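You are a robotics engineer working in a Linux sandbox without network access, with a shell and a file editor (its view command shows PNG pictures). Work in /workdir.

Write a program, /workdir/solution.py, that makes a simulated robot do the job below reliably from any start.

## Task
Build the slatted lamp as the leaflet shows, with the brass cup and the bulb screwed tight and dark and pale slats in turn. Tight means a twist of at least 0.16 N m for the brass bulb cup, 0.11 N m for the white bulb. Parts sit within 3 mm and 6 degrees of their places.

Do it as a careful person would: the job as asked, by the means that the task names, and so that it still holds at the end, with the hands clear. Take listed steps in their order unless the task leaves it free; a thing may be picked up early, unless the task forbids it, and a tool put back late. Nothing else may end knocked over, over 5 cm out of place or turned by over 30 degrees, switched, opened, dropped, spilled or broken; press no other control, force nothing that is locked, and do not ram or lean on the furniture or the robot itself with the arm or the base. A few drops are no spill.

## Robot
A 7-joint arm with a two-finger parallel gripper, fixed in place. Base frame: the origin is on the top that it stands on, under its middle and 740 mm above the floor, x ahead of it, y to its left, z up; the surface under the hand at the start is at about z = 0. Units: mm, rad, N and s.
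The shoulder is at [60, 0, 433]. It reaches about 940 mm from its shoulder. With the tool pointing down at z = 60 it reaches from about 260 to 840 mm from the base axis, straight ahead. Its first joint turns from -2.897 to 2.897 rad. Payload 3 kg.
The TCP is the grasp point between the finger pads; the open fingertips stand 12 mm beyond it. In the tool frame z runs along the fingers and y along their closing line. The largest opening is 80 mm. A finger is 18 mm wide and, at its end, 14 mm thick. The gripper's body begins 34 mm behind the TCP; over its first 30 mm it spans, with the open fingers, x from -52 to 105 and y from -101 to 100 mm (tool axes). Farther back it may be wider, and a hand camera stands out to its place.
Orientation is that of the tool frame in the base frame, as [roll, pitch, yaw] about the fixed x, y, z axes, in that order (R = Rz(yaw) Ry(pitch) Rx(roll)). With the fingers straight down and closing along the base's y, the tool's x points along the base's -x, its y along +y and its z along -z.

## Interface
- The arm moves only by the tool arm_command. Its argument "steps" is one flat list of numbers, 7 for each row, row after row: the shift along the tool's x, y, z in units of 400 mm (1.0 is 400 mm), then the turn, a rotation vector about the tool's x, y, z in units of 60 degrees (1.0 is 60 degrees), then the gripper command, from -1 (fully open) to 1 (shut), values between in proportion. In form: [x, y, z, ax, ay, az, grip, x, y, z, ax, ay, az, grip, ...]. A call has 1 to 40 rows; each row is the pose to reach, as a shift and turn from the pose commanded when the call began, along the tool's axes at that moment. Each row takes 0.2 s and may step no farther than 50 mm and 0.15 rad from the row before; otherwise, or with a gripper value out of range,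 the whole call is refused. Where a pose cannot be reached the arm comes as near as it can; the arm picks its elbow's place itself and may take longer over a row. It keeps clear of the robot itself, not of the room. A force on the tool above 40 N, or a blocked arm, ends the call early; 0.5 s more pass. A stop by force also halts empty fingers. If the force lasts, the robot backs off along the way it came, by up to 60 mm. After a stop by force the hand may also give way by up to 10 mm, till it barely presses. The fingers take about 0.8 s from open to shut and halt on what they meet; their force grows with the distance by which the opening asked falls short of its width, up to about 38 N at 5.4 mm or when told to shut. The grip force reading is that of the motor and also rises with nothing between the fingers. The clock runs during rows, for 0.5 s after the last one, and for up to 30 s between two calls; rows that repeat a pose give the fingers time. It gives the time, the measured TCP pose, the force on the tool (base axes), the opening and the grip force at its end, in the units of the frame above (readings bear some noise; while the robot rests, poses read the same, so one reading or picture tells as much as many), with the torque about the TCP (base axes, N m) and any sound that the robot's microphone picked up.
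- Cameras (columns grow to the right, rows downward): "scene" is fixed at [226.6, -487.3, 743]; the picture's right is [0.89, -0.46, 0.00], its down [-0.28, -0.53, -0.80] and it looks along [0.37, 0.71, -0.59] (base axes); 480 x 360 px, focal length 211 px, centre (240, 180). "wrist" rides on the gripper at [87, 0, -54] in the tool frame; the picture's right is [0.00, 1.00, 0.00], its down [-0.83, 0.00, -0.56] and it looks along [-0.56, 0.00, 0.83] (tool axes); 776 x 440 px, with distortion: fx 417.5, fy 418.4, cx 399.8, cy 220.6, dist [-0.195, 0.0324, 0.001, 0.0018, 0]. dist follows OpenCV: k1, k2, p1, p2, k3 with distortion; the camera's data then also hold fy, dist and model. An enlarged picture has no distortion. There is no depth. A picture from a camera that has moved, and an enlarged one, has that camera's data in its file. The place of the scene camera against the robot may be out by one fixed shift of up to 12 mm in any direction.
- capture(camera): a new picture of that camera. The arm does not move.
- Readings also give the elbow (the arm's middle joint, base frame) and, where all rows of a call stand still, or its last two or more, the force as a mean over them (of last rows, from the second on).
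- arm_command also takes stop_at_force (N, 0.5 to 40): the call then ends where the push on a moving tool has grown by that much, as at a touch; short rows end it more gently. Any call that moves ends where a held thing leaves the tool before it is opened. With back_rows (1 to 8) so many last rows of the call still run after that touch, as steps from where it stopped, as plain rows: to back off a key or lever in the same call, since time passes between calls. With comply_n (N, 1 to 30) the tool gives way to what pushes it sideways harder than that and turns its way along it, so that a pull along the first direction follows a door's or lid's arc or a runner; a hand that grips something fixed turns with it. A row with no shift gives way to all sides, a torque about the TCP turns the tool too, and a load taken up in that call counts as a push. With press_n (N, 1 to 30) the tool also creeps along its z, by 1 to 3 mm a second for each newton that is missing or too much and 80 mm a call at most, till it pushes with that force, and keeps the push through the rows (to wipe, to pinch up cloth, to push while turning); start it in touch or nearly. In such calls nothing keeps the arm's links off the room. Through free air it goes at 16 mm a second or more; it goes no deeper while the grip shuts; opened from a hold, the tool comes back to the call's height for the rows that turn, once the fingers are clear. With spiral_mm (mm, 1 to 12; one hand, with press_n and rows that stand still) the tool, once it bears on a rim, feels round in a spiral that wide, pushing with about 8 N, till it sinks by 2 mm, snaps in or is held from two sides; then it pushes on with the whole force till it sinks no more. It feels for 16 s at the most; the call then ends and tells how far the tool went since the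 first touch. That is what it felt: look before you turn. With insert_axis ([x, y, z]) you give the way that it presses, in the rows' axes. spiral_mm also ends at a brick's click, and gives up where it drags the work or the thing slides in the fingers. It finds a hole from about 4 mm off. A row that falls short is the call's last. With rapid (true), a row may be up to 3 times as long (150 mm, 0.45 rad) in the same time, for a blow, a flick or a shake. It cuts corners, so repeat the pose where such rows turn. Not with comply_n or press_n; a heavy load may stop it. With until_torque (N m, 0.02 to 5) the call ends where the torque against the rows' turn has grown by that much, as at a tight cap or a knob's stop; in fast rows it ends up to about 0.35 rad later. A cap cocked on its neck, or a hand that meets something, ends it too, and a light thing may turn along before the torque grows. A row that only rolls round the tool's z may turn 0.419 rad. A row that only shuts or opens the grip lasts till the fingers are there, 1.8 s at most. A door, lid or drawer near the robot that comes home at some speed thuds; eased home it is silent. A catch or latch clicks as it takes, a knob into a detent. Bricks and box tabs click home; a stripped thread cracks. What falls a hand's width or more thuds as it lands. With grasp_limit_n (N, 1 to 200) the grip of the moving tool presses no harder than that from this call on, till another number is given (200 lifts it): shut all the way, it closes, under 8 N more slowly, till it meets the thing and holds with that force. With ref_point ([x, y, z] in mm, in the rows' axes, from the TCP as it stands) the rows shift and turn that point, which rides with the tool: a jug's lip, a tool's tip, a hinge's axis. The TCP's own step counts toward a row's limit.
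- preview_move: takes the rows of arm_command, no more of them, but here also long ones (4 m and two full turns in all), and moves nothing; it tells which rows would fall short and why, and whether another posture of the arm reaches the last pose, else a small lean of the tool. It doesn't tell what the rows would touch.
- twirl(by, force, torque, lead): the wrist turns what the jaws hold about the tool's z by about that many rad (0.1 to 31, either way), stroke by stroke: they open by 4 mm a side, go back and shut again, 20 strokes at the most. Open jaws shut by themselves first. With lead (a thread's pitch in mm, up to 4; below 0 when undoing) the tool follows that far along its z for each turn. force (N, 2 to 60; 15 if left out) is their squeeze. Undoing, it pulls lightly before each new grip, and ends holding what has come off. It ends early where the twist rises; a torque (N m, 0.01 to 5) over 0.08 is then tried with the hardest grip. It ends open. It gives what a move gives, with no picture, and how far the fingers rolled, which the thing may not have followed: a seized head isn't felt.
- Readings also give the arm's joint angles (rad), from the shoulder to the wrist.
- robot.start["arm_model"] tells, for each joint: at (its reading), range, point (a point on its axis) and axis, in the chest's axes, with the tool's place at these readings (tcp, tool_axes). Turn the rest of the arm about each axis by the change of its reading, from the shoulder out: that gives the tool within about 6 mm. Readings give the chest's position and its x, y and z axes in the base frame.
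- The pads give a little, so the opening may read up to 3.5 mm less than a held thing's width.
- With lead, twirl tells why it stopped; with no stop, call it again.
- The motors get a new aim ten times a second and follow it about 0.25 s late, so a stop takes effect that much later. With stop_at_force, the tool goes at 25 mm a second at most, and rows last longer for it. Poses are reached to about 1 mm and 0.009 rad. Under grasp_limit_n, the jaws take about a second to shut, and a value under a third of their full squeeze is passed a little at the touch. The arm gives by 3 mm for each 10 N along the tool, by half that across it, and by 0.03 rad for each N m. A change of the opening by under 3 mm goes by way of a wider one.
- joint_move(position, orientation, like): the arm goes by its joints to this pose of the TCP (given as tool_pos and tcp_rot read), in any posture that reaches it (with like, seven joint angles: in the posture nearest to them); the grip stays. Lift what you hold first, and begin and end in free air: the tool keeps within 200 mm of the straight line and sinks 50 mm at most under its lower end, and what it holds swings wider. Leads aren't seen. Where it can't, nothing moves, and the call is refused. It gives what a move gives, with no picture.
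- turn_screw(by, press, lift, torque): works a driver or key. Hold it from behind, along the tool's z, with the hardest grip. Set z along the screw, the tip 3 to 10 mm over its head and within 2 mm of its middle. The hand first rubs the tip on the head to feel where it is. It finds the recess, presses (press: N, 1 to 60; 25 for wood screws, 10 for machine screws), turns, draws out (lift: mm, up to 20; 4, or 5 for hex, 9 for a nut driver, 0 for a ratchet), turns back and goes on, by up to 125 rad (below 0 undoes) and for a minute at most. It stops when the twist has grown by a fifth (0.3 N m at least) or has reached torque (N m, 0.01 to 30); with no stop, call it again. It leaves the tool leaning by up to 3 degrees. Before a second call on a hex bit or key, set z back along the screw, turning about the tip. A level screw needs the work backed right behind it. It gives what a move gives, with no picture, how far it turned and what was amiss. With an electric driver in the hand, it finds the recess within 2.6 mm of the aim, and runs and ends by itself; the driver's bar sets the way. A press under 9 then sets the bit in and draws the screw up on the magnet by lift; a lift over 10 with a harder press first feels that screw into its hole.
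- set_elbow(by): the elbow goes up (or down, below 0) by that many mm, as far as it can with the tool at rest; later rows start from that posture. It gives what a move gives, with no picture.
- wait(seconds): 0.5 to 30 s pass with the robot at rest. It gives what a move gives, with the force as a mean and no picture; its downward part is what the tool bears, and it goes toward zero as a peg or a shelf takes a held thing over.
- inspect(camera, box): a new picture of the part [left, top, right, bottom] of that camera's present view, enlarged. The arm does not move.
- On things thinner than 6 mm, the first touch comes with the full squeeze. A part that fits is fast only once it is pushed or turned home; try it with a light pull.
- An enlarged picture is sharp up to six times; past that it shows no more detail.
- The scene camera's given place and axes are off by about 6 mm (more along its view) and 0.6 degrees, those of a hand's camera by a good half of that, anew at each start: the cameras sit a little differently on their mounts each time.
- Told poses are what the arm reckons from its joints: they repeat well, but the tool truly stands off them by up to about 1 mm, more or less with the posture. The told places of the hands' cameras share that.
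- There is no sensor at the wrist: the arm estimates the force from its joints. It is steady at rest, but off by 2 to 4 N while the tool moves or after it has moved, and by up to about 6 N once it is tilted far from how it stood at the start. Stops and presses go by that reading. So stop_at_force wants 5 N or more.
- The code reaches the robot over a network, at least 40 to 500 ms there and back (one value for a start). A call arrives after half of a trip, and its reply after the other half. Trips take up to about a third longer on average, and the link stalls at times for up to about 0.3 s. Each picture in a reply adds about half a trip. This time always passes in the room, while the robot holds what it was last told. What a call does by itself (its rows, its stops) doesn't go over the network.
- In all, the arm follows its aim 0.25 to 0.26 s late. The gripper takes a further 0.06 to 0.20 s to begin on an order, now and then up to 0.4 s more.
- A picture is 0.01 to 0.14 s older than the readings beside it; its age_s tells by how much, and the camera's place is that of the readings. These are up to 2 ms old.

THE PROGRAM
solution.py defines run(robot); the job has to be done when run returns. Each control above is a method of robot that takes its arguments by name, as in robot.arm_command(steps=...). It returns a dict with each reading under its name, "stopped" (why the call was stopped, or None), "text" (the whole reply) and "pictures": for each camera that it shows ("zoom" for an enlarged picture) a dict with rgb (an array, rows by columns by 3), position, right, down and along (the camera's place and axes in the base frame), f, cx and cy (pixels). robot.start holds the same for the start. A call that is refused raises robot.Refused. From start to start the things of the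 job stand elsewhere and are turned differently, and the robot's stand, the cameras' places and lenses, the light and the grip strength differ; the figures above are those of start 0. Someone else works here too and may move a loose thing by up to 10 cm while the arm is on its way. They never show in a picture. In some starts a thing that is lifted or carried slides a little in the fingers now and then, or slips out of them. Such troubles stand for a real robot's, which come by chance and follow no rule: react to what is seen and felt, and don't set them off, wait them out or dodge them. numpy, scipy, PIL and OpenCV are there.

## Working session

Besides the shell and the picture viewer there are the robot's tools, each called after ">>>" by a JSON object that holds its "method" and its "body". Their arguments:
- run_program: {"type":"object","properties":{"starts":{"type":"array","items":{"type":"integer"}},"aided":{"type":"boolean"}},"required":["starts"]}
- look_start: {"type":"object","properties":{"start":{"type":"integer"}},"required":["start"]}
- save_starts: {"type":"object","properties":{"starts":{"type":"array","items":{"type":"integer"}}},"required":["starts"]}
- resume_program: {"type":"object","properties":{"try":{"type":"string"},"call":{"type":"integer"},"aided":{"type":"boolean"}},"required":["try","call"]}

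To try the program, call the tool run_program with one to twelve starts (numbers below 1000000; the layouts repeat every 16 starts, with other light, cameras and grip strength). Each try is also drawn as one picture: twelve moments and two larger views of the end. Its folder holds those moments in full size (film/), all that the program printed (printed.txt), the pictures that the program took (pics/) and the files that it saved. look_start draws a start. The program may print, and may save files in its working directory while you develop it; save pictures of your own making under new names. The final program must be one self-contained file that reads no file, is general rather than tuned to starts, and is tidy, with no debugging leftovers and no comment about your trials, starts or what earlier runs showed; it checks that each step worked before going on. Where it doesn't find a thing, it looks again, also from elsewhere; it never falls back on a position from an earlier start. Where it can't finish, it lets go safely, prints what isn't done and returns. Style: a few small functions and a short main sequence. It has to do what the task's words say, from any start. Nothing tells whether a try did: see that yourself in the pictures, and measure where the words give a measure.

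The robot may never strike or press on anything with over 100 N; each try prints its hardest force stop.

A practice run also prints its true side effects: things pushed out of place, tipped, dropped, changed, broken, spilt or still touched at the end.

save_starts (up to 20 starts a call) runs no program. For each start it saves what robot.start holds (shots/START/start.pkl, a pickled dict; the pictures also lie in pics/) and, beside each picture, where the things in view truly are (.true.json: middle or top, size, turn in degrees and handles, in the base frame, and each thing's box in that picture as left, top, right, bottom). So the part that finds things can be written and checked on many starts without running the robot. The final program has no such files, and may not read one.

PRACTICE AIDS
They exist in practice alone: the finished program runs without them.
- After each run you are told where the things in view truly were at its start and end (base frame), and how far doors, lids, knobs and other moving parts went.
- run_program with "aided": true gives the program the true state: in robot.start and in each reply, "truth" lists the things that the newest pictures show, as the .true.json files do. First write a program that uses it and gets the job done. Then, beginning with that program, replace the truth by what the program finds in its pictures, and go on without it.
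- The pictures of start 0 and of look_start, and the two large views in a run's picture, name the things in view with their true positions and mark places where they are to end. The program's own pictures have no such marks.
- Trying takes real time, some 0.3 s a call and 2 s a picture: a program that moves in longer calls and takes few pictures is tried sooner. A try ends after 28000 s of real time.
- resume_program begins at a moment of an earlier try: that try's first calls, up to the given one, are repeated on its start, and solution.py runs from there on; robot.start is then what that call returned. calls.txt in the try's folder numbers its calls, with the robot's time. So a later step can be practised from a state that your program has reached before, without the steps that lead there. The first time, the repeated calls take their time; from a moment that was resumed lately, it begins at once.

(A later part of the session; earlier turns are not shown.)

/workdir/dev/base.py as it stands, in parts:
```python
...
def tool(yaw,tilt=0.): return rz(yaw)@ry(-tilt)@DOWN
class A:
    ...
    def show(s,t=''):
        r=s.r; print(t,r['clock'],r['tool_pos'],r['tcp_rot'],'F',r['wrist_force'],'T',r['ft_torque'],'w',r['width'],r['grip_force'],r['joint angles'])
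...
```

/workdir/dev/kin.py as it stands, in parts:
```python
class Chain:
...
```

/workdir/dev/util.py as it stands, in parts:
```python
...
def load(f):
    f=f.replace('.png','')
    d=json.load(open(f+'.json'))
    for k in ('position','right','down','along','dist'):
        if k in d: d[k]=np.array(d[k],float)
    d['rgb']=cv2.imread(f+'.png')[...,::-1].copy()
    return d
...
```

View /workdir/dev/b.png

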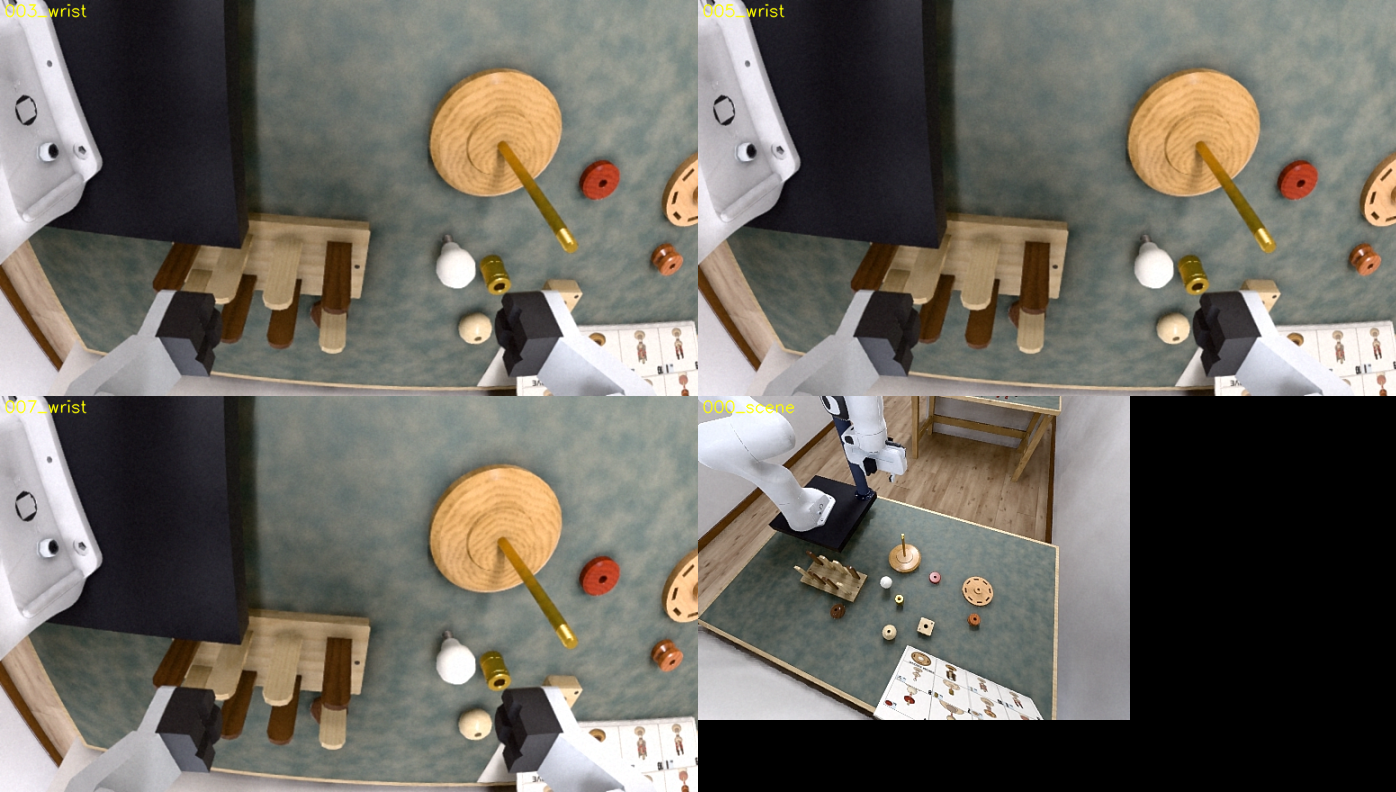

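```bash
cd /workdir && ls && ls dev runs && cat dev/base.py dev/kin.py dev/util.py dev/sheet.py && cat solution.py
```

```text
dev
pics
runs
shots
solution.py
start0
dev:
a.png
b.png
base.py
kin.py
s.png
sheet.py
t.py
util.py
w.png

runs:
002_start1
003_start8
004_start2
005_start0
006_start2
007_start2
008_start2
009_start2
010_start2
011_start16
011_start17
011_start18
011_start19
011_start20
011_start21
011_start22
011_start23
012_start24
012_start25
012_start26
012_start27
012_start28
012_start29
012_start30
012_start31
012_start33
012_start36
013_start33
import numpy as np, cv2, pickle
from scipy.spatial.transform import Rotation as Rot
np.set_printoptions(precision=2,suppress=True,linewidth=200)
def rz(a): return Rot.from_euler('z',a).as_matrix()
def ry(a): return Rot.from_euler('y',a).as_matrix()
DOWN=np.diag([-1.,1,-1])
def tool(yaw,tilt=0.): return rz(yaw)@ry(-tilt)@DOWN
class A:
    def __init__(s,robot):
        s.robot=robot; s.r=robot.start; s.g=-1
    @property
    def p(s): return np.array(s.r['tool_pos'])
    @property
    def R(s): return Rot.from_euler('xyz',s.r['tcp_rot']).as_matrix()
    def go(s,p,R=None,step=45,hold=0,**kw):
        R=s.R if R is None else R
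        d=s.R.T@(np.array(p)-s.p); w=Rot.from_matrix(s.R.T@R).as_rotvec()
        n=int(max(1,np.ceil(np.linalg.norm(d)/step),np.ceil(np.linalg.norm(w)/0.14)))
        rows=[[*(d*k/n/400),*(w*k/n/(np.pi/3)),s.g] for k in range(1,n+1)]
        rows+=[rows[-1]]*hold
        s.r=s.robot.arm_command(steps=[float(x) for r in rows for x in r],**kw)
        if s.r['stopped']: print('STOP',s.r['stopped'])
        return s.r
    def grip(s,w,**kw):
        s.g=1-w/40
        s.r=s.robot.arm_command(steps=[0,0,0,0,0,0,s.g],**kw)
        return s.r
    def show(s,t=''):
        r=s.r; print(t,r['clock'],r['tool_pos'],r['tcp_rot'],'F',r['wrist_force'],'T',r['ft_torque'],'w',r['width'],r['grip_force'],r['joint angles'])
def box(pic,P,rad):
    d=np.array(P,float)-pic['position']; c=np.array([d@pic['right'],d@pic['down'],d@pic['along']])
    x,y=c[:2]/c[2]
    if 'dist' in pic:
        k=pic['dist']; r2=x*x+y*y; f=1+k[0]*r2+k[1]*r2*r2; x*=f;y*=f
    u,v=pic['cx']+pic['f']*x,pic['cy']+pic['f']*y; h=rad*pic['f']/c[2]; H,W=pic['rgb'].shape[:2]
    return [float(x) for x in (max(0,u-h*W/H),max(0,v-h),min(W,u+h*W/H),min(H,v+h))]
def extra(a): print('   ',{k:v for k,v in a.r.items() if k not in ('text','truth','pictures','clock','tool_pos','tcp_rot','wrist_force','ft_torque','width','grip_force','joint angles','elbow','chest position','chest axes',"joints allow a turn about the tool's z of") and not k.startswith('stopped in')})
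def snap(robot,P,rad):
    w=robot.capture(camera='wrist')['pictures']['wrist']; robot.inspect(camera='wrist',box=box(w,P,rad))
def TT(a,n):
    t=[t for t in a.r['truth'] if t['name']==n]
    return {k:t[0][k] for k in ('centre','yaw','tilt','foot_top_z')} if t else None
class Chain:
    def __init__(s,start):
        m=start['arm_model']; s.at=np.array(m['at']); s.lo,s.hi=np.array(m['range']).T
        o=np.array(start['chest position']).round()
        s.pt=np.array(m['point'])+o; s.ax=np.array(m['axis']); s.tcp=np.array(m['tcp'])+o; s.R0=np.array(m['tool_axes']).T
    def fk(s,q):
        q=np.atleast_2d(q); n=len(q); R=np.tile(np.eye(3),(n,1,1)); t=np.zeros((n,3)); P=[];Ax=[]
        for j in range(7):
            P.append(R@s.pt[j]+t); Ax.append(R@s.ax[j])
            R=R@Rot.from_rotvec(np.outer(q[:,j]-s.at[j],s.ax[j])).as_matrix(); t=P[-1]-R@s.pt[j]
        return R@s.tcp+t,R@s.R0,np.stack(P,1),np.stack(Ax,1)
    def ik(s,p,R):
        p=np.atleast_2d(p).astype(float); R=R.reshape(-1,3,3); n=len(p)
        az=np.arctan2(p[:,1],p[:,0]-60); yaw=np.arctan2(-R[:,0,1],R[:,1,1])
        q=np.tile([0,.3,0,2.1,0,.7,0.],(n,1)); q[:,0]=az; q[:,6]=(az-yaw+.785+np.pi)%(2*np.pi)-np.pi-.785
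        for it in range(60):
            t,Rt,P,Ax=s.fk(q)
            e=np.concatenate([(p-t)/300,Rot.from_matrix(R@Rt.transpose(0,2,1)).as_rotvec()],1)
            J=np.concatenate([np.cross(Ax,t[:,None]-P)/300,Ax],2).transpose(0,2,1)
            Ji=J.transpose(0,2,1)@np.linalg.inv(J@J.transpose(0,2,1)+1e-3*np.eye(6))
            z=np.maximum(s.lo+.25-q,0)-np.maximum(q-s.hi+.25,0); z[:,2]-=.1*q[:,2]
            if it>50: z*=0
            dq=(Ji@(e[...,None]-J@z[...,None]))[...,0]+z
            q=np.clip(q+dq/np.maximum(1,np.abs(dq).max(1,keepdims=True)/.4),s.lo+.05,s.hi-.05)
        return q,np.linalg.norm(e,axis=1)<.004
def jm(a,ch,p,R):
    q,ok=ch.ik(p,R); t=a.r['clock']
    a.r=a.robot.joint_move(position=[float(x) for x in p],orientation=[float(x) for x in Rot.from_matrix(R).as_euler('xyz')],like=[float(x) for x in q[0]])
    print('jm',ok,q[0],'dt',round(a.r['clock']-t,1),a.r['stopped']); a.show('   ')
import json, numpy as np, cv2, glob, os, pickle
np.set_printoptions(precision=2,suppress=True,linewidth=200)
def load(f):
    f=f.replace('.png','')
    d=json.load(open(f+'.json'))
    for k in ('position','right','down','along','dist'):
        if k in d: d[k]=np.array(d[k],float)
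    d['rgb']=cv2.imread(f+'.png')[...,::-1].copy()
    return d
def proj(pic,P):
    d=np.asarray(P,float)-pic['position']
    z=d@pic['along']; x=d@pic['right']/z; y=d@pic['down']/z
    if 'dist' in pic:
        k1,k2,p1,p2,_=pic['dist']; r2=x*x+y*y; f=1+k1*r2+k2*r2*r2
        x,y=x*f+2*p1*x*y+p2*(r2+2*x*x), y*f+p1*(r2+2*y*y)+2*p2*x*y
    return np.stack([pic['cx']+pic['f']*x,pic['cy']+pic.get('fy',pic['f'])*y],-1)
def warp(pic,o,u,v,ur,vr,s):
    a,b=np.meshgrid(np.arange(ur[0],ur[1],1/s),np.arange(vr[1],vr[0],-1/s))
    P=np.array(o)+a[...,None]*np.array(u)+b[...,None]*np.array(v)
    uv=(proj(pic,P)-0.5).astype(np.float32)
    return cv2.remap(pic['rgb'],uv[...,0],uv[...,1],cv2.INTER_LINEAR)[...,::-1].copy()
def grid(im,ur,vr,s,st=5):
    ov=im.copy()
    for x in range(int(np.ceil(ur[0]/st))*st,int(ur[1])+1,st):
        cv2.line(ov,(int((x-ur[0])*s),0),(int((x-ur[0])*s),im.shape[0]),(255,255,0),1)
    for y in range(int(np.ceil(vr[0]/st))*st,int(vr[1])+1,st):
        cv2.line(ov,(0,int((vr[1]-y)*s)),(im.shape[1],int((vr[1]-y)*s)),(255,255,0),1)
    im=cv2.addWeighted(im,.72,ov,.28,0)
    for x in range(int(np.ceil(ur[0]/st/2))*st*2,int(ur[1])+1,st*2): cv2.putText(im,str(x),(int((x-ur[0])*s)-6,im.shape[0]-4),0,.4,(0,255,255),1)
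    for y in range(int(np.ceil(vr[0]/st/2))*st*2,int(vr[1])+1,st*2): cv2.putText(im,str(y),(2,int((vr[1]-y)*s)+4),0,.4,(0,255,255),1)
    return im
def side(f,c,ur,vr,s,st=5):
    p=load(f); d=np.array(c[:2])-p['position'][:2]; d/=np.linalg.norm(d)
    return grid(warp(p,[c[0],c[1],0],[d[1],-d[0],0],[0,0,1],ur,vr,s),ur,vr,s,st)
def truth(i):
    T={}
    for c in ['scene','wrist']:
        for t in json.load(open(f'/workdir/shots/{i}/pics/000_{c}.true.json'))['things']:
            T[(t['name'],tuple(t['centre']))]=t
    return list(T.values())
def bench(i):
    S=[t for t in truth(i) if 'slat' in t['name'].split()]
    c=np.mean([t['centre'] for t in S],0); c[2]=0; a=np.radians(S[0]['yaw'])
    return c,np.array([np.cos(a),np.sin(a),0]),np.array([-np.sin(a),np.cos(a),0])
import sys, cv2, numpy as np
def sheet(files, out, cols, scale=1.0, labels=None):
    ims=[cv2.imread(f) if isinstance(f,str) else f for f in files]
    ims=[cv2.resize(i,None,fx=scale,fy=scale,interpolation=cv2.INTER_AREA if scale<1 else cv2.INTER_CUBIC) for i in ims]
    h=max(i.shape[0] for i in ims); w=max(i.shape[1] for i in ims)
    rows=(len(ims)+cols-1)//cols
    S=np.zeros((rows*h,cols*w,3),np.uint8)
    for k,i in enumerate(ims):
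        r,c=divmod(k,cols); S[r*h:r*h+i.shape[0],c*w:c*w+i.shape[1]]=i
        cv2.putText(S,str(labels[k]) if labels else str(k),(c*w+4,r*h+16),0,0.55,(0,255,255),1,cv2.LINE_AA)
    cv2.imwrite(out,S)
if __name__=='__main__':
    sheet(sys.argv[4:],sys.argv[1],int(sys.argv[2]),float(sys.argv[3]),[f.split('/')[-1][:-4] for f in sys.argv[4:]])
import numpy as np, cv2, pickle
from scipy.spatial.transform import Rotation as Rot
np.set_printoptions(precision=2,suppress=True,linewidth=200)
def rz(a): return Rot.from_euler('z',a).as_matrix()
def ry(a): return Rot.from_euler('y',a).as_matrix()
DOWN=np.diag([-1.,1,-1])
def tool(yaw,tilt=0.): return rz(yaw)@ry(-tilt)@DOWN
class A:
    def __init__(s,robot):
        s.robot=robot; s.r=robot.start; s.g=-1
    @property
    def p(s): return np.array(s.r['tool_pos'])
    @property
    def R(s): return Rot.from_euler('xyz',s.r['tcp_rot']).as_matrix()
    def go(s,p,R=None,step=45,hold=0,**kw):
        R=s.R if R is None else R
        d=s.R.T@(np.array(p)-s.p); w=Rot.from_matrix(s.R.T@R).as_rotvec()
        n=int(max(1,np.ceil(np.linalg.norm(d)/step),np.ceil(np.linalg.norm(w)/0.14)))
        rows=[[*(d*k/n/400),*(w*k/n/(np.pi/3)),s.g] for k in range(1,n+1)]
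        rows+=[rows[-1]]*hold
        s.r=s.robot.arm_command(steps=[float(x) for r in rows for x in r],**kw)
        if s.r['stopped']: print('STOP',s.r['stopped'])
        return s.r
    def grip(s,w,**kw):
        s.g=1-w/40
        s.r=s.robot.arm_command(steps=[0,0,0,0,0,0,s.g],**kw)
        return s.r
    def show(s,t=''):
        r=s.r; print(t,r['clock'],r['tool_pos'],r['tcp_rot'],'F',r['wrist_force'],'T',r['ft_torque'],'w',r['width'],r['grip_force'],r['joint angles'])
def box(pic,P,rad):
    d=np.array(P,float)-pic['position']; c=np.array([d@pic['right'],d@pic['down'],d@pic['along']])
    x,y=c[:2]/c[2]
    if 'dist' in pic:
        k=pic['dist']; r2=x*x+y*y; f=1+k[0]*r2+k[1]*r2*r2; x*=f;y*=f
    u,v=pic['cx']+pic['f']*x,pic['cy']+pic['f']*y; h=rad*pic['f']/c[2]; H,W=pic['rgb'].shape[:2]
    return [float(x) for x in (max(0,u-h*W/H),max(0,v-h),min(W,u+h*W/H),min(H,v+h))]
def extra(a): print('   ',{k:v for k,v in a.r.items() if k not in ('text','truth','pictures','clock','tool_pos','tcp_rot','wrist_force','ft_torque','width','grip_force','joint angles','elbow','chest position','chest axes',"joints allow a turn about the tool's z of") and not k.startswith('stopped in')})
def snap(robot,P,rad):
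    w=robot.capture(camera='wrist')['pictures']['wrist']; robot.inspect(camera='wrist',box=box(w,P,rad))
def TT(a,n):
    t=[t for t in a.r['truth'] if t['name']==n]
    return {k:t[0][k] for k in ('centre','yaw','tilt','foot_top_z')} if t else None
class Chain:
    def __init__(s,start):
        m=start['arm_model']; s.at=np.array(m['at']); s.lo,s.hi=np.array(m['range']).T
        o=np.array(start['chest position']).round()
        s.pt=np.array(m['point'])+o; s.ax=np.array(m['axis']); s.tcp=np.array(m['tcp'])+o; s.R0=np.array(m['tool_axes']).T
    def fk(s,q):
        q=np.atleast_2d(q); n=len(q); R=np.tile(np.eye(3),(n,1,1)); t=np.zeros((n,3)); P=[];Ax=[]
        for j in range(7):
            P.append(R@s.pt[j]+t); Ax.append(R@s.ax[j])
            R=R@Rot.from_rotvec(np.outer(q[:,j]-s.at[j],s.ax[j])).as_matrix(); t=P[-1]-R@s.pt[j]
        return R@s.tcp+t,R@s.R0,np.stack(P,1),np.stack(Ax,1)
    def ik(s,p,R):
        p=np.atleast_2d(p).astype(float); R=R.reshape(-1,3,3); n=len(p)
        az=np.arctan2(p[:,1],p[:,0]-60); yaw=np.arctan2(-R[:,0,1],R[:,1,1])
        q=np.tile([0,.3,0,2.1,0,.7,0.],(n,1)); q[:,0]=az; q[:,6]=(az-yaw+.785+np.pi)%(2*np.pi)-np.pi-.785
        for it in range(60):
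            t,Rt,P,Ax=s.fk(q)
            e=np.concatenate([(p-t)/300,Rot.from_matrix(R@Rt.transpose(0,2,1)).as_rotvec()],1)
            J=np.concatenate([np.cross(Ax,t[:,None]-P)/300,Ax],2).transpose(0,2,1)
            Ji=J.transpose(0,2,1)@np.linalg.inv(J@J.transpose(0,2,1)+1e-3*np.eye(6))
            z=np.maximum(s.lo+.25-q,0)-np.maximum(q-s.hi+.25,0); z[:,2]-=.1*q[:,2]
            if it>50: z*=0
            dq=(Ji@(e[...,None]-J@z[...,None]))[...,0]+z
            q=np.clip(q+dq/np.maximum(1,np.abs(dq).max(1,keepdims=True)/.4),s.lo+.05,s.hi-.05)
        return q,np.linalg.norm(e,axis=1)<.004
def jm(a,ch,p,R):
    q,ok=ch.ik(p,R); t=a.r['clock']
    a.r=a.robot.joint_move(position=[float(x) for x in p],orientation=[float(x) for x in Rot.from_matrix(R).as_euler('xyz')],like=[float(x) for x in q[0]])
    print('jm',ok,q[0],'dt',round(a.r['clock']-t,1),a.r['stopped']); a.show('   ')
def run(robot):
    a=A(robot); ch=Chain(robot.start); print(robot.start['pictures']['scene']['position'])
    a.go([330,250,330],tool(0.6))
    a.go([330,250,330],tool(0.9,1.0)); a.show(); robot.capture(camera='wrist')
    a.go([330,250,330],tool(1.8,1.0)); a.show(); robot.capture(camera='wrist')
    a.go([330,250,330],tool(2.7,0.9)); a.show(); robot.capture(camera='wrist')
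    a.go([330,250,330],tool(1.8,0.2));a.go([330,250,330],tool(0.6,0)); a.go([99,442,400],tool(0))
    for b,r,z in [(1.48,340,470),(1.48,340,400),(1.48,400,350),(1.0,340,470),(1.48,340,470),(1.85,340,470),(1.85,400,380),(2.1,400,350)]:
        try: jm(a,ch,[60+r*np.cos(b),r*np.sin(b),z],tool(b))
        except robot.Refused as e: print(b,r,z,e)
```

```bash
cd /workdir && ls -R runs/013_start33 | head -50; cat runs/013_start33/printed.txt; cat runs/013_start33/calls.txt | cut -c1-300
```

```text
runs/013_start33:
calls.txt
film
film.png
pics
printed.txt
solution.py

runs/013_start33/film:
00_0s.png
01_0s.png
02_0s.png
03_5s.png
04_5s.png
05_5s.png
06_5s.png
07_5s.png
08_5s.png
09_7s.png
10_7s.png
11_7s.png

runs/013_start33/pics:
000_scene.json
000_scene.png
000_wrist.json
000_wrist.png
003_wrist.json
003_wrist.png
005_wrist.json
005_wrist.png
007_wrist.json
007_wrist.png
[391.8 646.9 738. ]
 2.6 [-13.6, 311.4, 307.0] [3.141, -0.004, -3.039] F [0.5, -1.1, -0.1] T [0.19, 0.08, -0.06] w 80.0 0.0 [0.592, -1.463, 1.272, 2.813, 1.257, 1.566, 0.803]
 3.5 [-13.6, 311.4, 307.0] [3.141, -0.004, -3.039] F [0.5, -1.2, -0.1] T [0.17, 0.08, -0.06] w 80.0 0.2 [0.592, -1.463, 1.272, 2.813, 1.257, 1.566, 0.803]
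 4.4 [-13.6, 311.4, 307.0] [3.141, -0.004, -3.039] F [0.6, -1.0, -0.1] T [0.14, 0.11, -0.07] w 80.0 0.0 [0.592, -1.463, 1.272, 2.813, 1.257, 1.566, 0.803]
1.48 340 470 it found no way there; nothing moved
1.48 340 400 it found no way there; nothing moved
1.48 400 350 it found no way there; nothing moved
1.0 340 470 it found no way there; nothing moved
1.48 340 470 it found no way there; nothing moved
1.85 340 470 it found no way there; nothing moved
1.85 400 380 it found no way there; nothing moved
2.1 400 350 it found no way there; nothing moved
1 1.9 s arm_command
2 2.6 s arm_command
3 2.7 s capture
4 3.5 s arm_command
5 3.6 s capture
6 4.4 s arm_command
7 4.4 s capture
8 5.2 s arm_command
9 6.0 s arm_command
10 6.8 s arm_command
```

```bash
cd /workdir && cat > solution.py <<'EOF'
import numpy as np, pickle
def run(robot):
    s=robot.start
    print({k:v for k,v in s.items() if k not in ('pictures','text','truth')})
    for d in [(0,0,-20),(20,0,0),(-20,0,0),(0,20,0),(0,-20,0),(0,0,20)]:
        rows=[x/400 for x in d]+[0,0,0,-1]
        print(d, robot.preview_move(steps=rows)['text'][:400])
    r=robot.arm_command(steps=[-.1,0,0,0,0,0,-1]); print(r['text'])
    r=robot.set_elbow(by=100); print(r['text'])
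    r=robot.set_elbow(by=200); print(r['text'])
    robot.capture(camera='scene')
EOF
```

```text
(no output)
```

>>> {"method": "run_program", "body": {"starts": [33], "aided": true}}

```text
start 33: the program ran to its end; ended at 3 s after 10 calls; force stops 0; side effects: none; picture: runs/014_start33/film.png
truly, at the start (base frame, mm): weighted lamp foot middle [47.0, 460.0, 94.0], turned -130.0 degrees; walnut cone middle [351.0, 304.0, 14.0], turned 2.0 degrees; maple ball middle [350.0, 525.0, 20.0], turned 139.0 degrees; red disc middle [86.0, 612.0, 8.0], turned 41.0 degrees; cherry spool middle [199.0, 798.0, 16.0], turned -10.0 degrees; slotted hub middle [80.0, 790.0, 12.0], turned 64.0 degrees; walnut slat middle [205.0, 310.0, 62.0], turned -90.0 degrees; maple slat middle [205.0, 190.0, 62.0], turned -90.0 degrees; walnut slat middle [275.0, 250.0, 62.0], turned -90.0 degrees; maple slat middle [205.0, 250.0, 62.0], turned -90.0 degrees; walnut slat middle [205.0, 130.0, 62.0], turned -90.0 degrees; maple slat middle [275.0, 310.0, 62.0], turned -90.0 degrees; walnut slat middle [275.0, 190.0, 62.0], turned -90.0 degrees; maple slat middle [275.0, 130.0, 62.0], turned -90.0 degrees; brass bulb cup middle [231.0, 514.0, 24.0], turned -48.0 degrees; white bulb middle [193.0, 444.0, 40.0], turned -16.0 degrees
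truly, at the end (base frame, mm): weighted lamp foot middle [47.0, 460.0, 94.0], turned -130.0 degrees; walnut cone middle [351.0, 304.0, 14.0], turned 2.0 degrees; maple ball middle [350.0, 525.0, 20.0], turned 139.0 degrees; red disc middle [86.0, 612.0, 8.0], turned 41.0 degrees; cherry spool middle [199.0, 798.0, 16.0], turned -10.0 degrees; slotted hub middle [80.0, 790.0, 12.0], turned 64.0 degrees; walnut slat middle [205.0, 310.0, 62.0], turned -90.0 degrees; maple slat middle [205.0, 190.0, 62.0], turned -90.0 degrees; walnut slat middle [275.0, 250.0, 62.0], turned -90.0 degrees; maple slat middle [205.0, 250.0, 62.0], turned -90.0 degrees; walnut slat middle [205.0, 130.0, 62.0], turned -90.0 degrees; maple slat middle [275.0, 310.0, 62.0], turned -90.0 degrees; walnut slat middle [275.0, 190.0, 62.0], turned -90.0 degrees; maple slat middle [275.0, 130.0, 62.0], turned -90.0 degrees; brass bulb cup middle [231.0, 514.0, 24.0], turned -48.0 degrees; white bulb middle [193.0, 444.0, 40.0], turned -16.0 degrees
 [-1.72788, 1.72788], [-2.86234, 2.86234], [0.10472, 3.03687], [-2.86234, 2.86234], [-0.57596, 3.12414], [-3.64774, 2.07694]], 'point': [[60.0, 0.0, 0.0], [60.0, 0.0, 0.0], [-95.7, -186.0, 202.6], [-143.1, -122.3, 224.7], [-110.6, 240.0, 76.4], [-110.6, 240.0, 76.4], [-86.5, 324.6, -30.6]], 'axis': [[0.0, 0.0, 1.0], [-0.767, 0.6417, 0.0], [-0.4926, -0.5888, 0.6409], [-0.6536, -0.2359, -0.7191], [0.2388, 0.8373, -0.4918], [-0.9616, 0.2744, 0.0002], [-0.0002, 0.0002, -1.0]], 'slides': [False, False, False, False, False, False, False], 'tcp': [-86.5, 324.6, -130.6], 'tool_axes': [[-1.0, -0.0001, 0.0002], [-0.0001, 1.0, 0.0002], [-0.0002, 0.0002, -1.0]]}}
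(0, 0, -20) every row is in reach
(20, 0, 0) would fall short: row 1 (row 1: the arm would meet the robot's body; short by 10.0 mm and 0.0 rad; no clear posture reaches the last pose from here; it does with the tool turned by [-0.262, 0.0, 0.0] rad about the base axes)
(-20, 0, 0) every row is in reach
(0, 20, 0) every row is in reach
(0, -20, 0) would fall short: row 1 (row 1: the arm would meet the robot's body; short by 18.0 mm and 0.0 rad; no clear posture reaches the last pose from here; it does with the tool turned by [-0.262, 0.0, 0.0] rad about the base axes)
(0, 0, 20) every row is in reach
clock: 1.6
tool_pos: [-46.7, 324.3, 302.3]
tcp_rot: [3.14, -0.004, -3.14]
wrist_force: [0.4, -1.3, 0.0]
ft_torque: [0.31, 0.13, -0.09]
width: 80.0
grip_force: 0.1
joint angles: [0.723, -1.114, 1.257, 2.777, 1.121, 1.251, 1.086]
elbow: [-195.9, -121.1, 596.0]
joints allow a turn about the tool's z of: [1.047, 0.0]
chest position: [-0.1, 0.0, 433.1]
chest axes: [[1.0, 0.0, 0.0], [0.0, 1.0, 0.0], [0.0, 0.0, 1.0]]
clock: 2.5
tool_pos: [-47.1, 324.3, 302.3]
tcp_rot: [3.141, 0.0, -3.141]
wrist_force: [0.2, -1.2, 0.2]
ft_torque: [0.3, 0.15, -0.1]
width: 80.0
grip_force: 0.1
joint angles: [0.723, -1.114, 1.258, 2.775, 1.117, 1.251, 1.089]
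elbow: [-195.8, -120.9, 595.1]
out of reach, approached as far as the arm can: row 1
chest position: [-0.1, 0.0, 433.1]
chest axes: [[1.0, 0.0, 0.0], [0.0, 1.0, 0.0], [0.0, 0.0, 1.0]]
clock: 3.3
tool_pos: [-47.1, 324.3, 302.3]
tcp_rot: [3.141, 0.0, -3.141]
wrist_force: [0.3, -1.2, 0.1]
ft_torque: [0.28, 0.16, -0.1]
width: 80.0
grip_force: 0.2
joint angles: [0.723, -1.114, 1.258, 2.775, 1.117, 1.251, 1.089]
elbow: [-195.8, -120.9, 595.1]
out of reach, approached as far as the arm can: row 1
chest position: [-0.1, 0.0, 433.1]
chest axes: [[1.0, 0.0, 0.0], [0.0, 1.0, 0.0], [0.0, 0.0, 1.0]]
```

View /workdir/runs/014_start33/film.png

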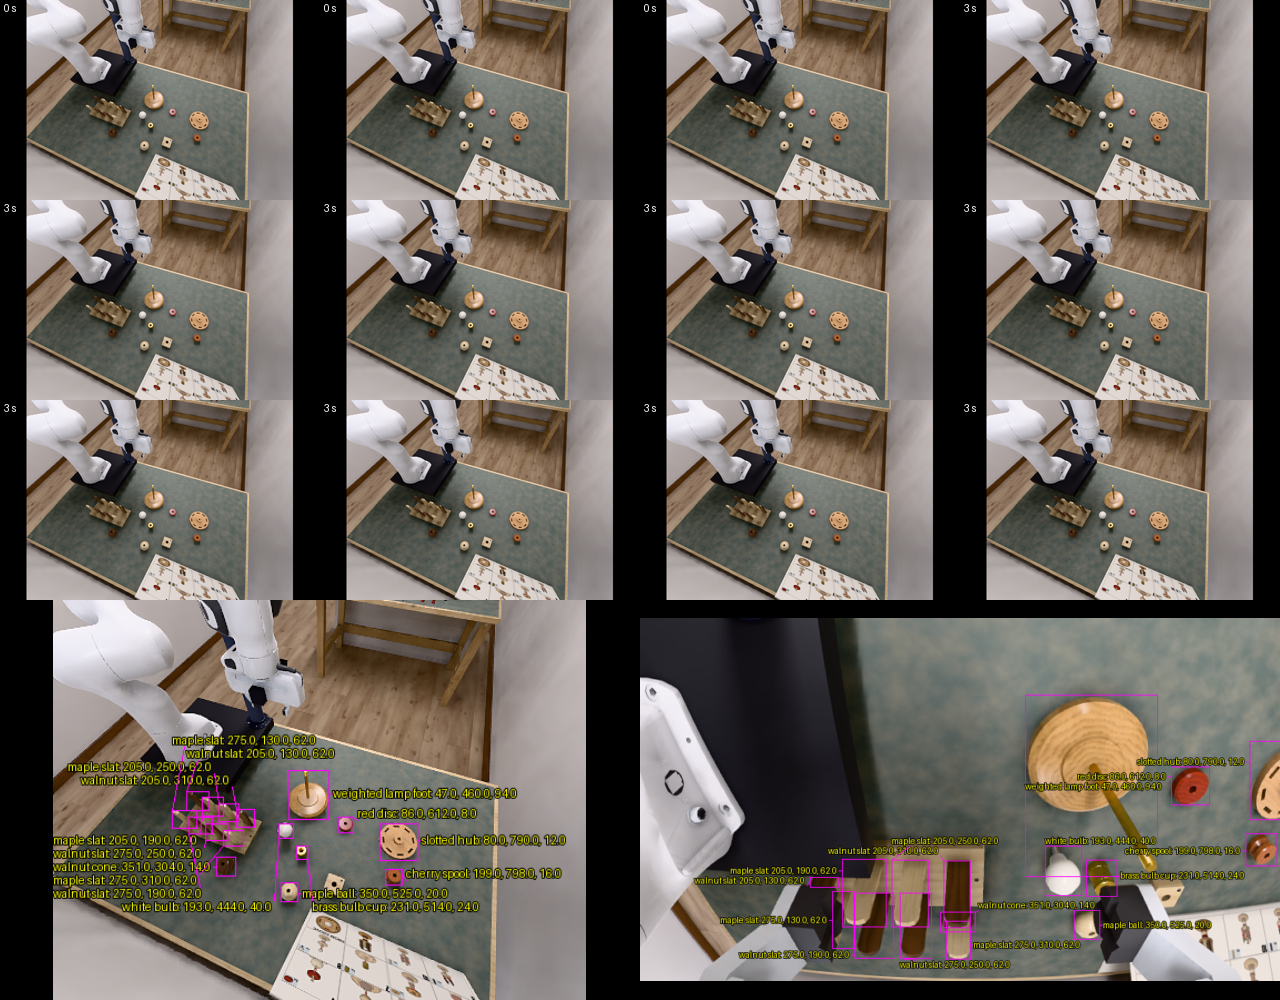

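```bash
cd /workdir && head -c 1500 runs/014_start33/printed.txt; python3 - <<'EOF'
import pickle,numpy as np
np.set_printoptions(precision=2,suppress=True,linewidth=200)
for i in range(16):
    s=pickle.load(open(f'shots/{i}/start.pkl','rb'))
    print(i,s['tool_pos'],s['joint angles'],np.array(s['pictures']['scene']['position']),np.array(s['pictures']['scene']['along']))
EOF
```

```text
{'stopped': None, 'clock': 0.0, 'tool_pos': [-86.4, 324.7, 302.5], 'tcp_rot': [-3.141, 0.0, -3.142], 'wrist_force': [0.0, 0.0, 0.0], 'ft_torque': [0.0, 0.0, 0.0], 'width': 80.0, 'grip_force': 0.2, 'joint angles': [0.874, -0.874, 1.213, 2.754, 0.972, 1.056, 1.293], 'elbow': [-142.9, -122.2, 658.0], 'chest position': [-0.1, 0.0, 433.1], 'chest axes': [[1.0, -0.0002, 0.0], [0.0002, 1.0, 0.0], [0.0, 0.0, 1.0]], 'arm_model': {'at': [0.87406, -0.87511, 1.21335, 2.75396, 0.97197, 1.05662, 1.29277], 'range': [[-2.86234, 2.86234], [-1.72788, 1.72788], [-2.86234, 2.86234], [0.10472, 3.03687], [-2.86234, 2.86234], [-0.57596, 3.12414], [-3.64774, 2.07694]], 'point': [[60.0, 0.0, 0.0], [60.0, 0.0, 0.0], [-95.7, -186.0, 202.6], [-143.1, -122.3, 224.7], [-110.6, 240.0, 76.4], [-110.6, 240.0, 76.4], [-86.5, 324.6, -30.6]], 'axis': [[0.0, 0.0, 1.0], [-0.767, 0.6417, 0.0], [-0.4926, -0.5888, 0.6409], [-0.6536, -0.2359, -0.7191], [0.2388, 0.8373, -0.4918], [-0.9616, 0.2744, 0.0002], [-0.0002, 0.0002, -1.0]], 'slides': [False, False, False, False, False, False, False], 'tcp': [-86.5, 324.6, -130.6], 'tool_axes': [[-1.0, -0.0001, 0.0002], [-0.0001, 1.0, 0.0002], [-0.0002, 0.0002, -1.0]]}}
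(0, 0, -20) every row is in reach
(20, 0, 0) would fall short: row 1 (row 1: the arm would meet the robot's body; short by 10.0 mm and 0.0 rad; no clear posture reaches the last pose from here; it does with the tool turned by [-0.262, 0.0, 0.0] rad about the base axes)
(-20, 0, 0) every row is in reach
(0, 20, 00 [479.4, 288.9, 297.1] [0.576, 0.082, 0.028, 2.347, -0.003, 0.71, 0.604] [ 226.6 -487.3  743. ] [ 0.37  0.71 -0.59]
1 [98.8, 442.1, 300.1] [1.243, -0.099, 0.243, 2.564, 0.038, 0.674, 1.456] [396.  643.1 577.7] [-0.22 -0.39 -0.9 ]
2 [443.1, -197.0, 297.9] [-0.473, -0.127, -0.003, 2.606, -0.002, 0.663, -0.473] [ 228.1 -494.7  578.6] [ 0.46  0.3  -0.84]
3 [359.3, 316.4, 351.9] [0.787, -0.225, 0.026, 2.543, 0.009, 0.824, 0.806] [  62.4 -638.9  587.2] [ 0.69  0.62 -0.36]
4 [152.6, 497.1, 303.8] [1.358, 0.059, 0.028, 2.356, -0.002, 0.724, 1.388] [399.7 639.6 739.1] [-0.02 -0.58 -0.81]
5 [349.2, -306.2, 263.3] [-0.81, -0.066, -0.003, 2.656, 0.0, 0.552, -0.815] [ 226.2 -647.   737.1] [ 0.34  0.17 -0.92]
6 [245.9, 451.2, 318.3] [1.171, -0.016, 0.009, 2.407, 0.0, 0.75, 1.18] [  63.  -639.9  746.9] [ 0.73  0.57 -0.38]
7 [393.1, -183.8, 310.1] [-0.487, -0.307, -0.019, 2.752, -0.009, 0.696, -0.497] [  51.1 -637.8  740.6] [ 0.06  0.68 -0.73]
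8 [346.9, -270.8, 298.6] [-0.738, -0.234, -0.017, 2.719, -0.007, 0.656, -0.749] [396.2 637.  742. ] [-0.22 -0.73 -0.65]
9 [122.2, 536.4, 309.6] [1.454, 0.14, 0.002, 2.231, 0.002, 0.773, 1.457] [397.4 499.9 736. ] [-0.15 -0.01 -0.99]
10 [-28.5, 409.3, 333.1] [0.916, -0.367, 0.885, 2.601, 0.387, 0.819, 1.494] [391.8 498.8 737.9] [-0.46 -0.07 -0.88]
11 [433.2, 266.7, 251.6] [0.621, 0.058, 0.0, 2.538, 0.0, 0.545, 0.621] [ 409.  -639.6  742.2] [ 0.5   0.58 -0.64]
12 [381.4, 300.2, 275.0] [0.726, -0.049, 0.026, 2.592, 0.002, 0.597, 0.749] [ 219.9 -485.4  583.4] [-0.    0.82 -0.57]
13 [252.9, -365.6, 258.4] [-1.077, -0.073, -0.01, 2.683, -0.002, 0.532, -1.086] [403.2 487.4 581.4] [ 0.18 -0.71 -0.69]
14 [461.0, -151.1, 293.0] [0.714, -0.257, -1.11, 2.604, -0.367, 0.688, -0.093] [ 223.9 -496.8  736.5] [ 0.22  0.18 -0.96]
15 [420.6, -210.4, 263.8] [-0.508, -0.077, -0.021, 2.667, -0.003, 0.552, -0.525] [ 399.4 -492.2  737.6] [-0.04  0.44 -0.9 ]
```

```bash
cd /workdir && cp dev/base.py solution.py && cat dev/kin.py >> solution.py && cat >> solution.py <<'EOF'
def lookat(p,t):
    d=np.array(t,float)-p; yaw=np.arctan2(d[1],d[0]); el=np.arctan2(d[2],np.hypot(d[0],d[1]))
    return tool(yaw,el+np.pi/2-0.594)
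def run(robot):
    a=A(robot); ch=Chain(robot.start); c=np.array(robot.start['pictures']['scene']['position']); print(c)
    s=np.sign(c[1])
    log=[]
    for p,t in [((600,0,450),(-100,s*500,450)),((600,0,450),(c[0],c[1],600)),((450,-s*350,500),(0,s*500,600)),((550,s*300,400),(-200,s*300,400)),((550,s*300,400),(-200,s*300,800))]:
        p=np.array(p,float); R=lookat(p,t)
        try:
            a.r=robot.joint_move(position=list(p),orientation=list(Rot.from_matrix(R).as_euler('xyz'))); a.show()
            robot.capture(camera='wrist')
        except robot.Refused as e: print(e)
EOF
```

```text
(no output)
```

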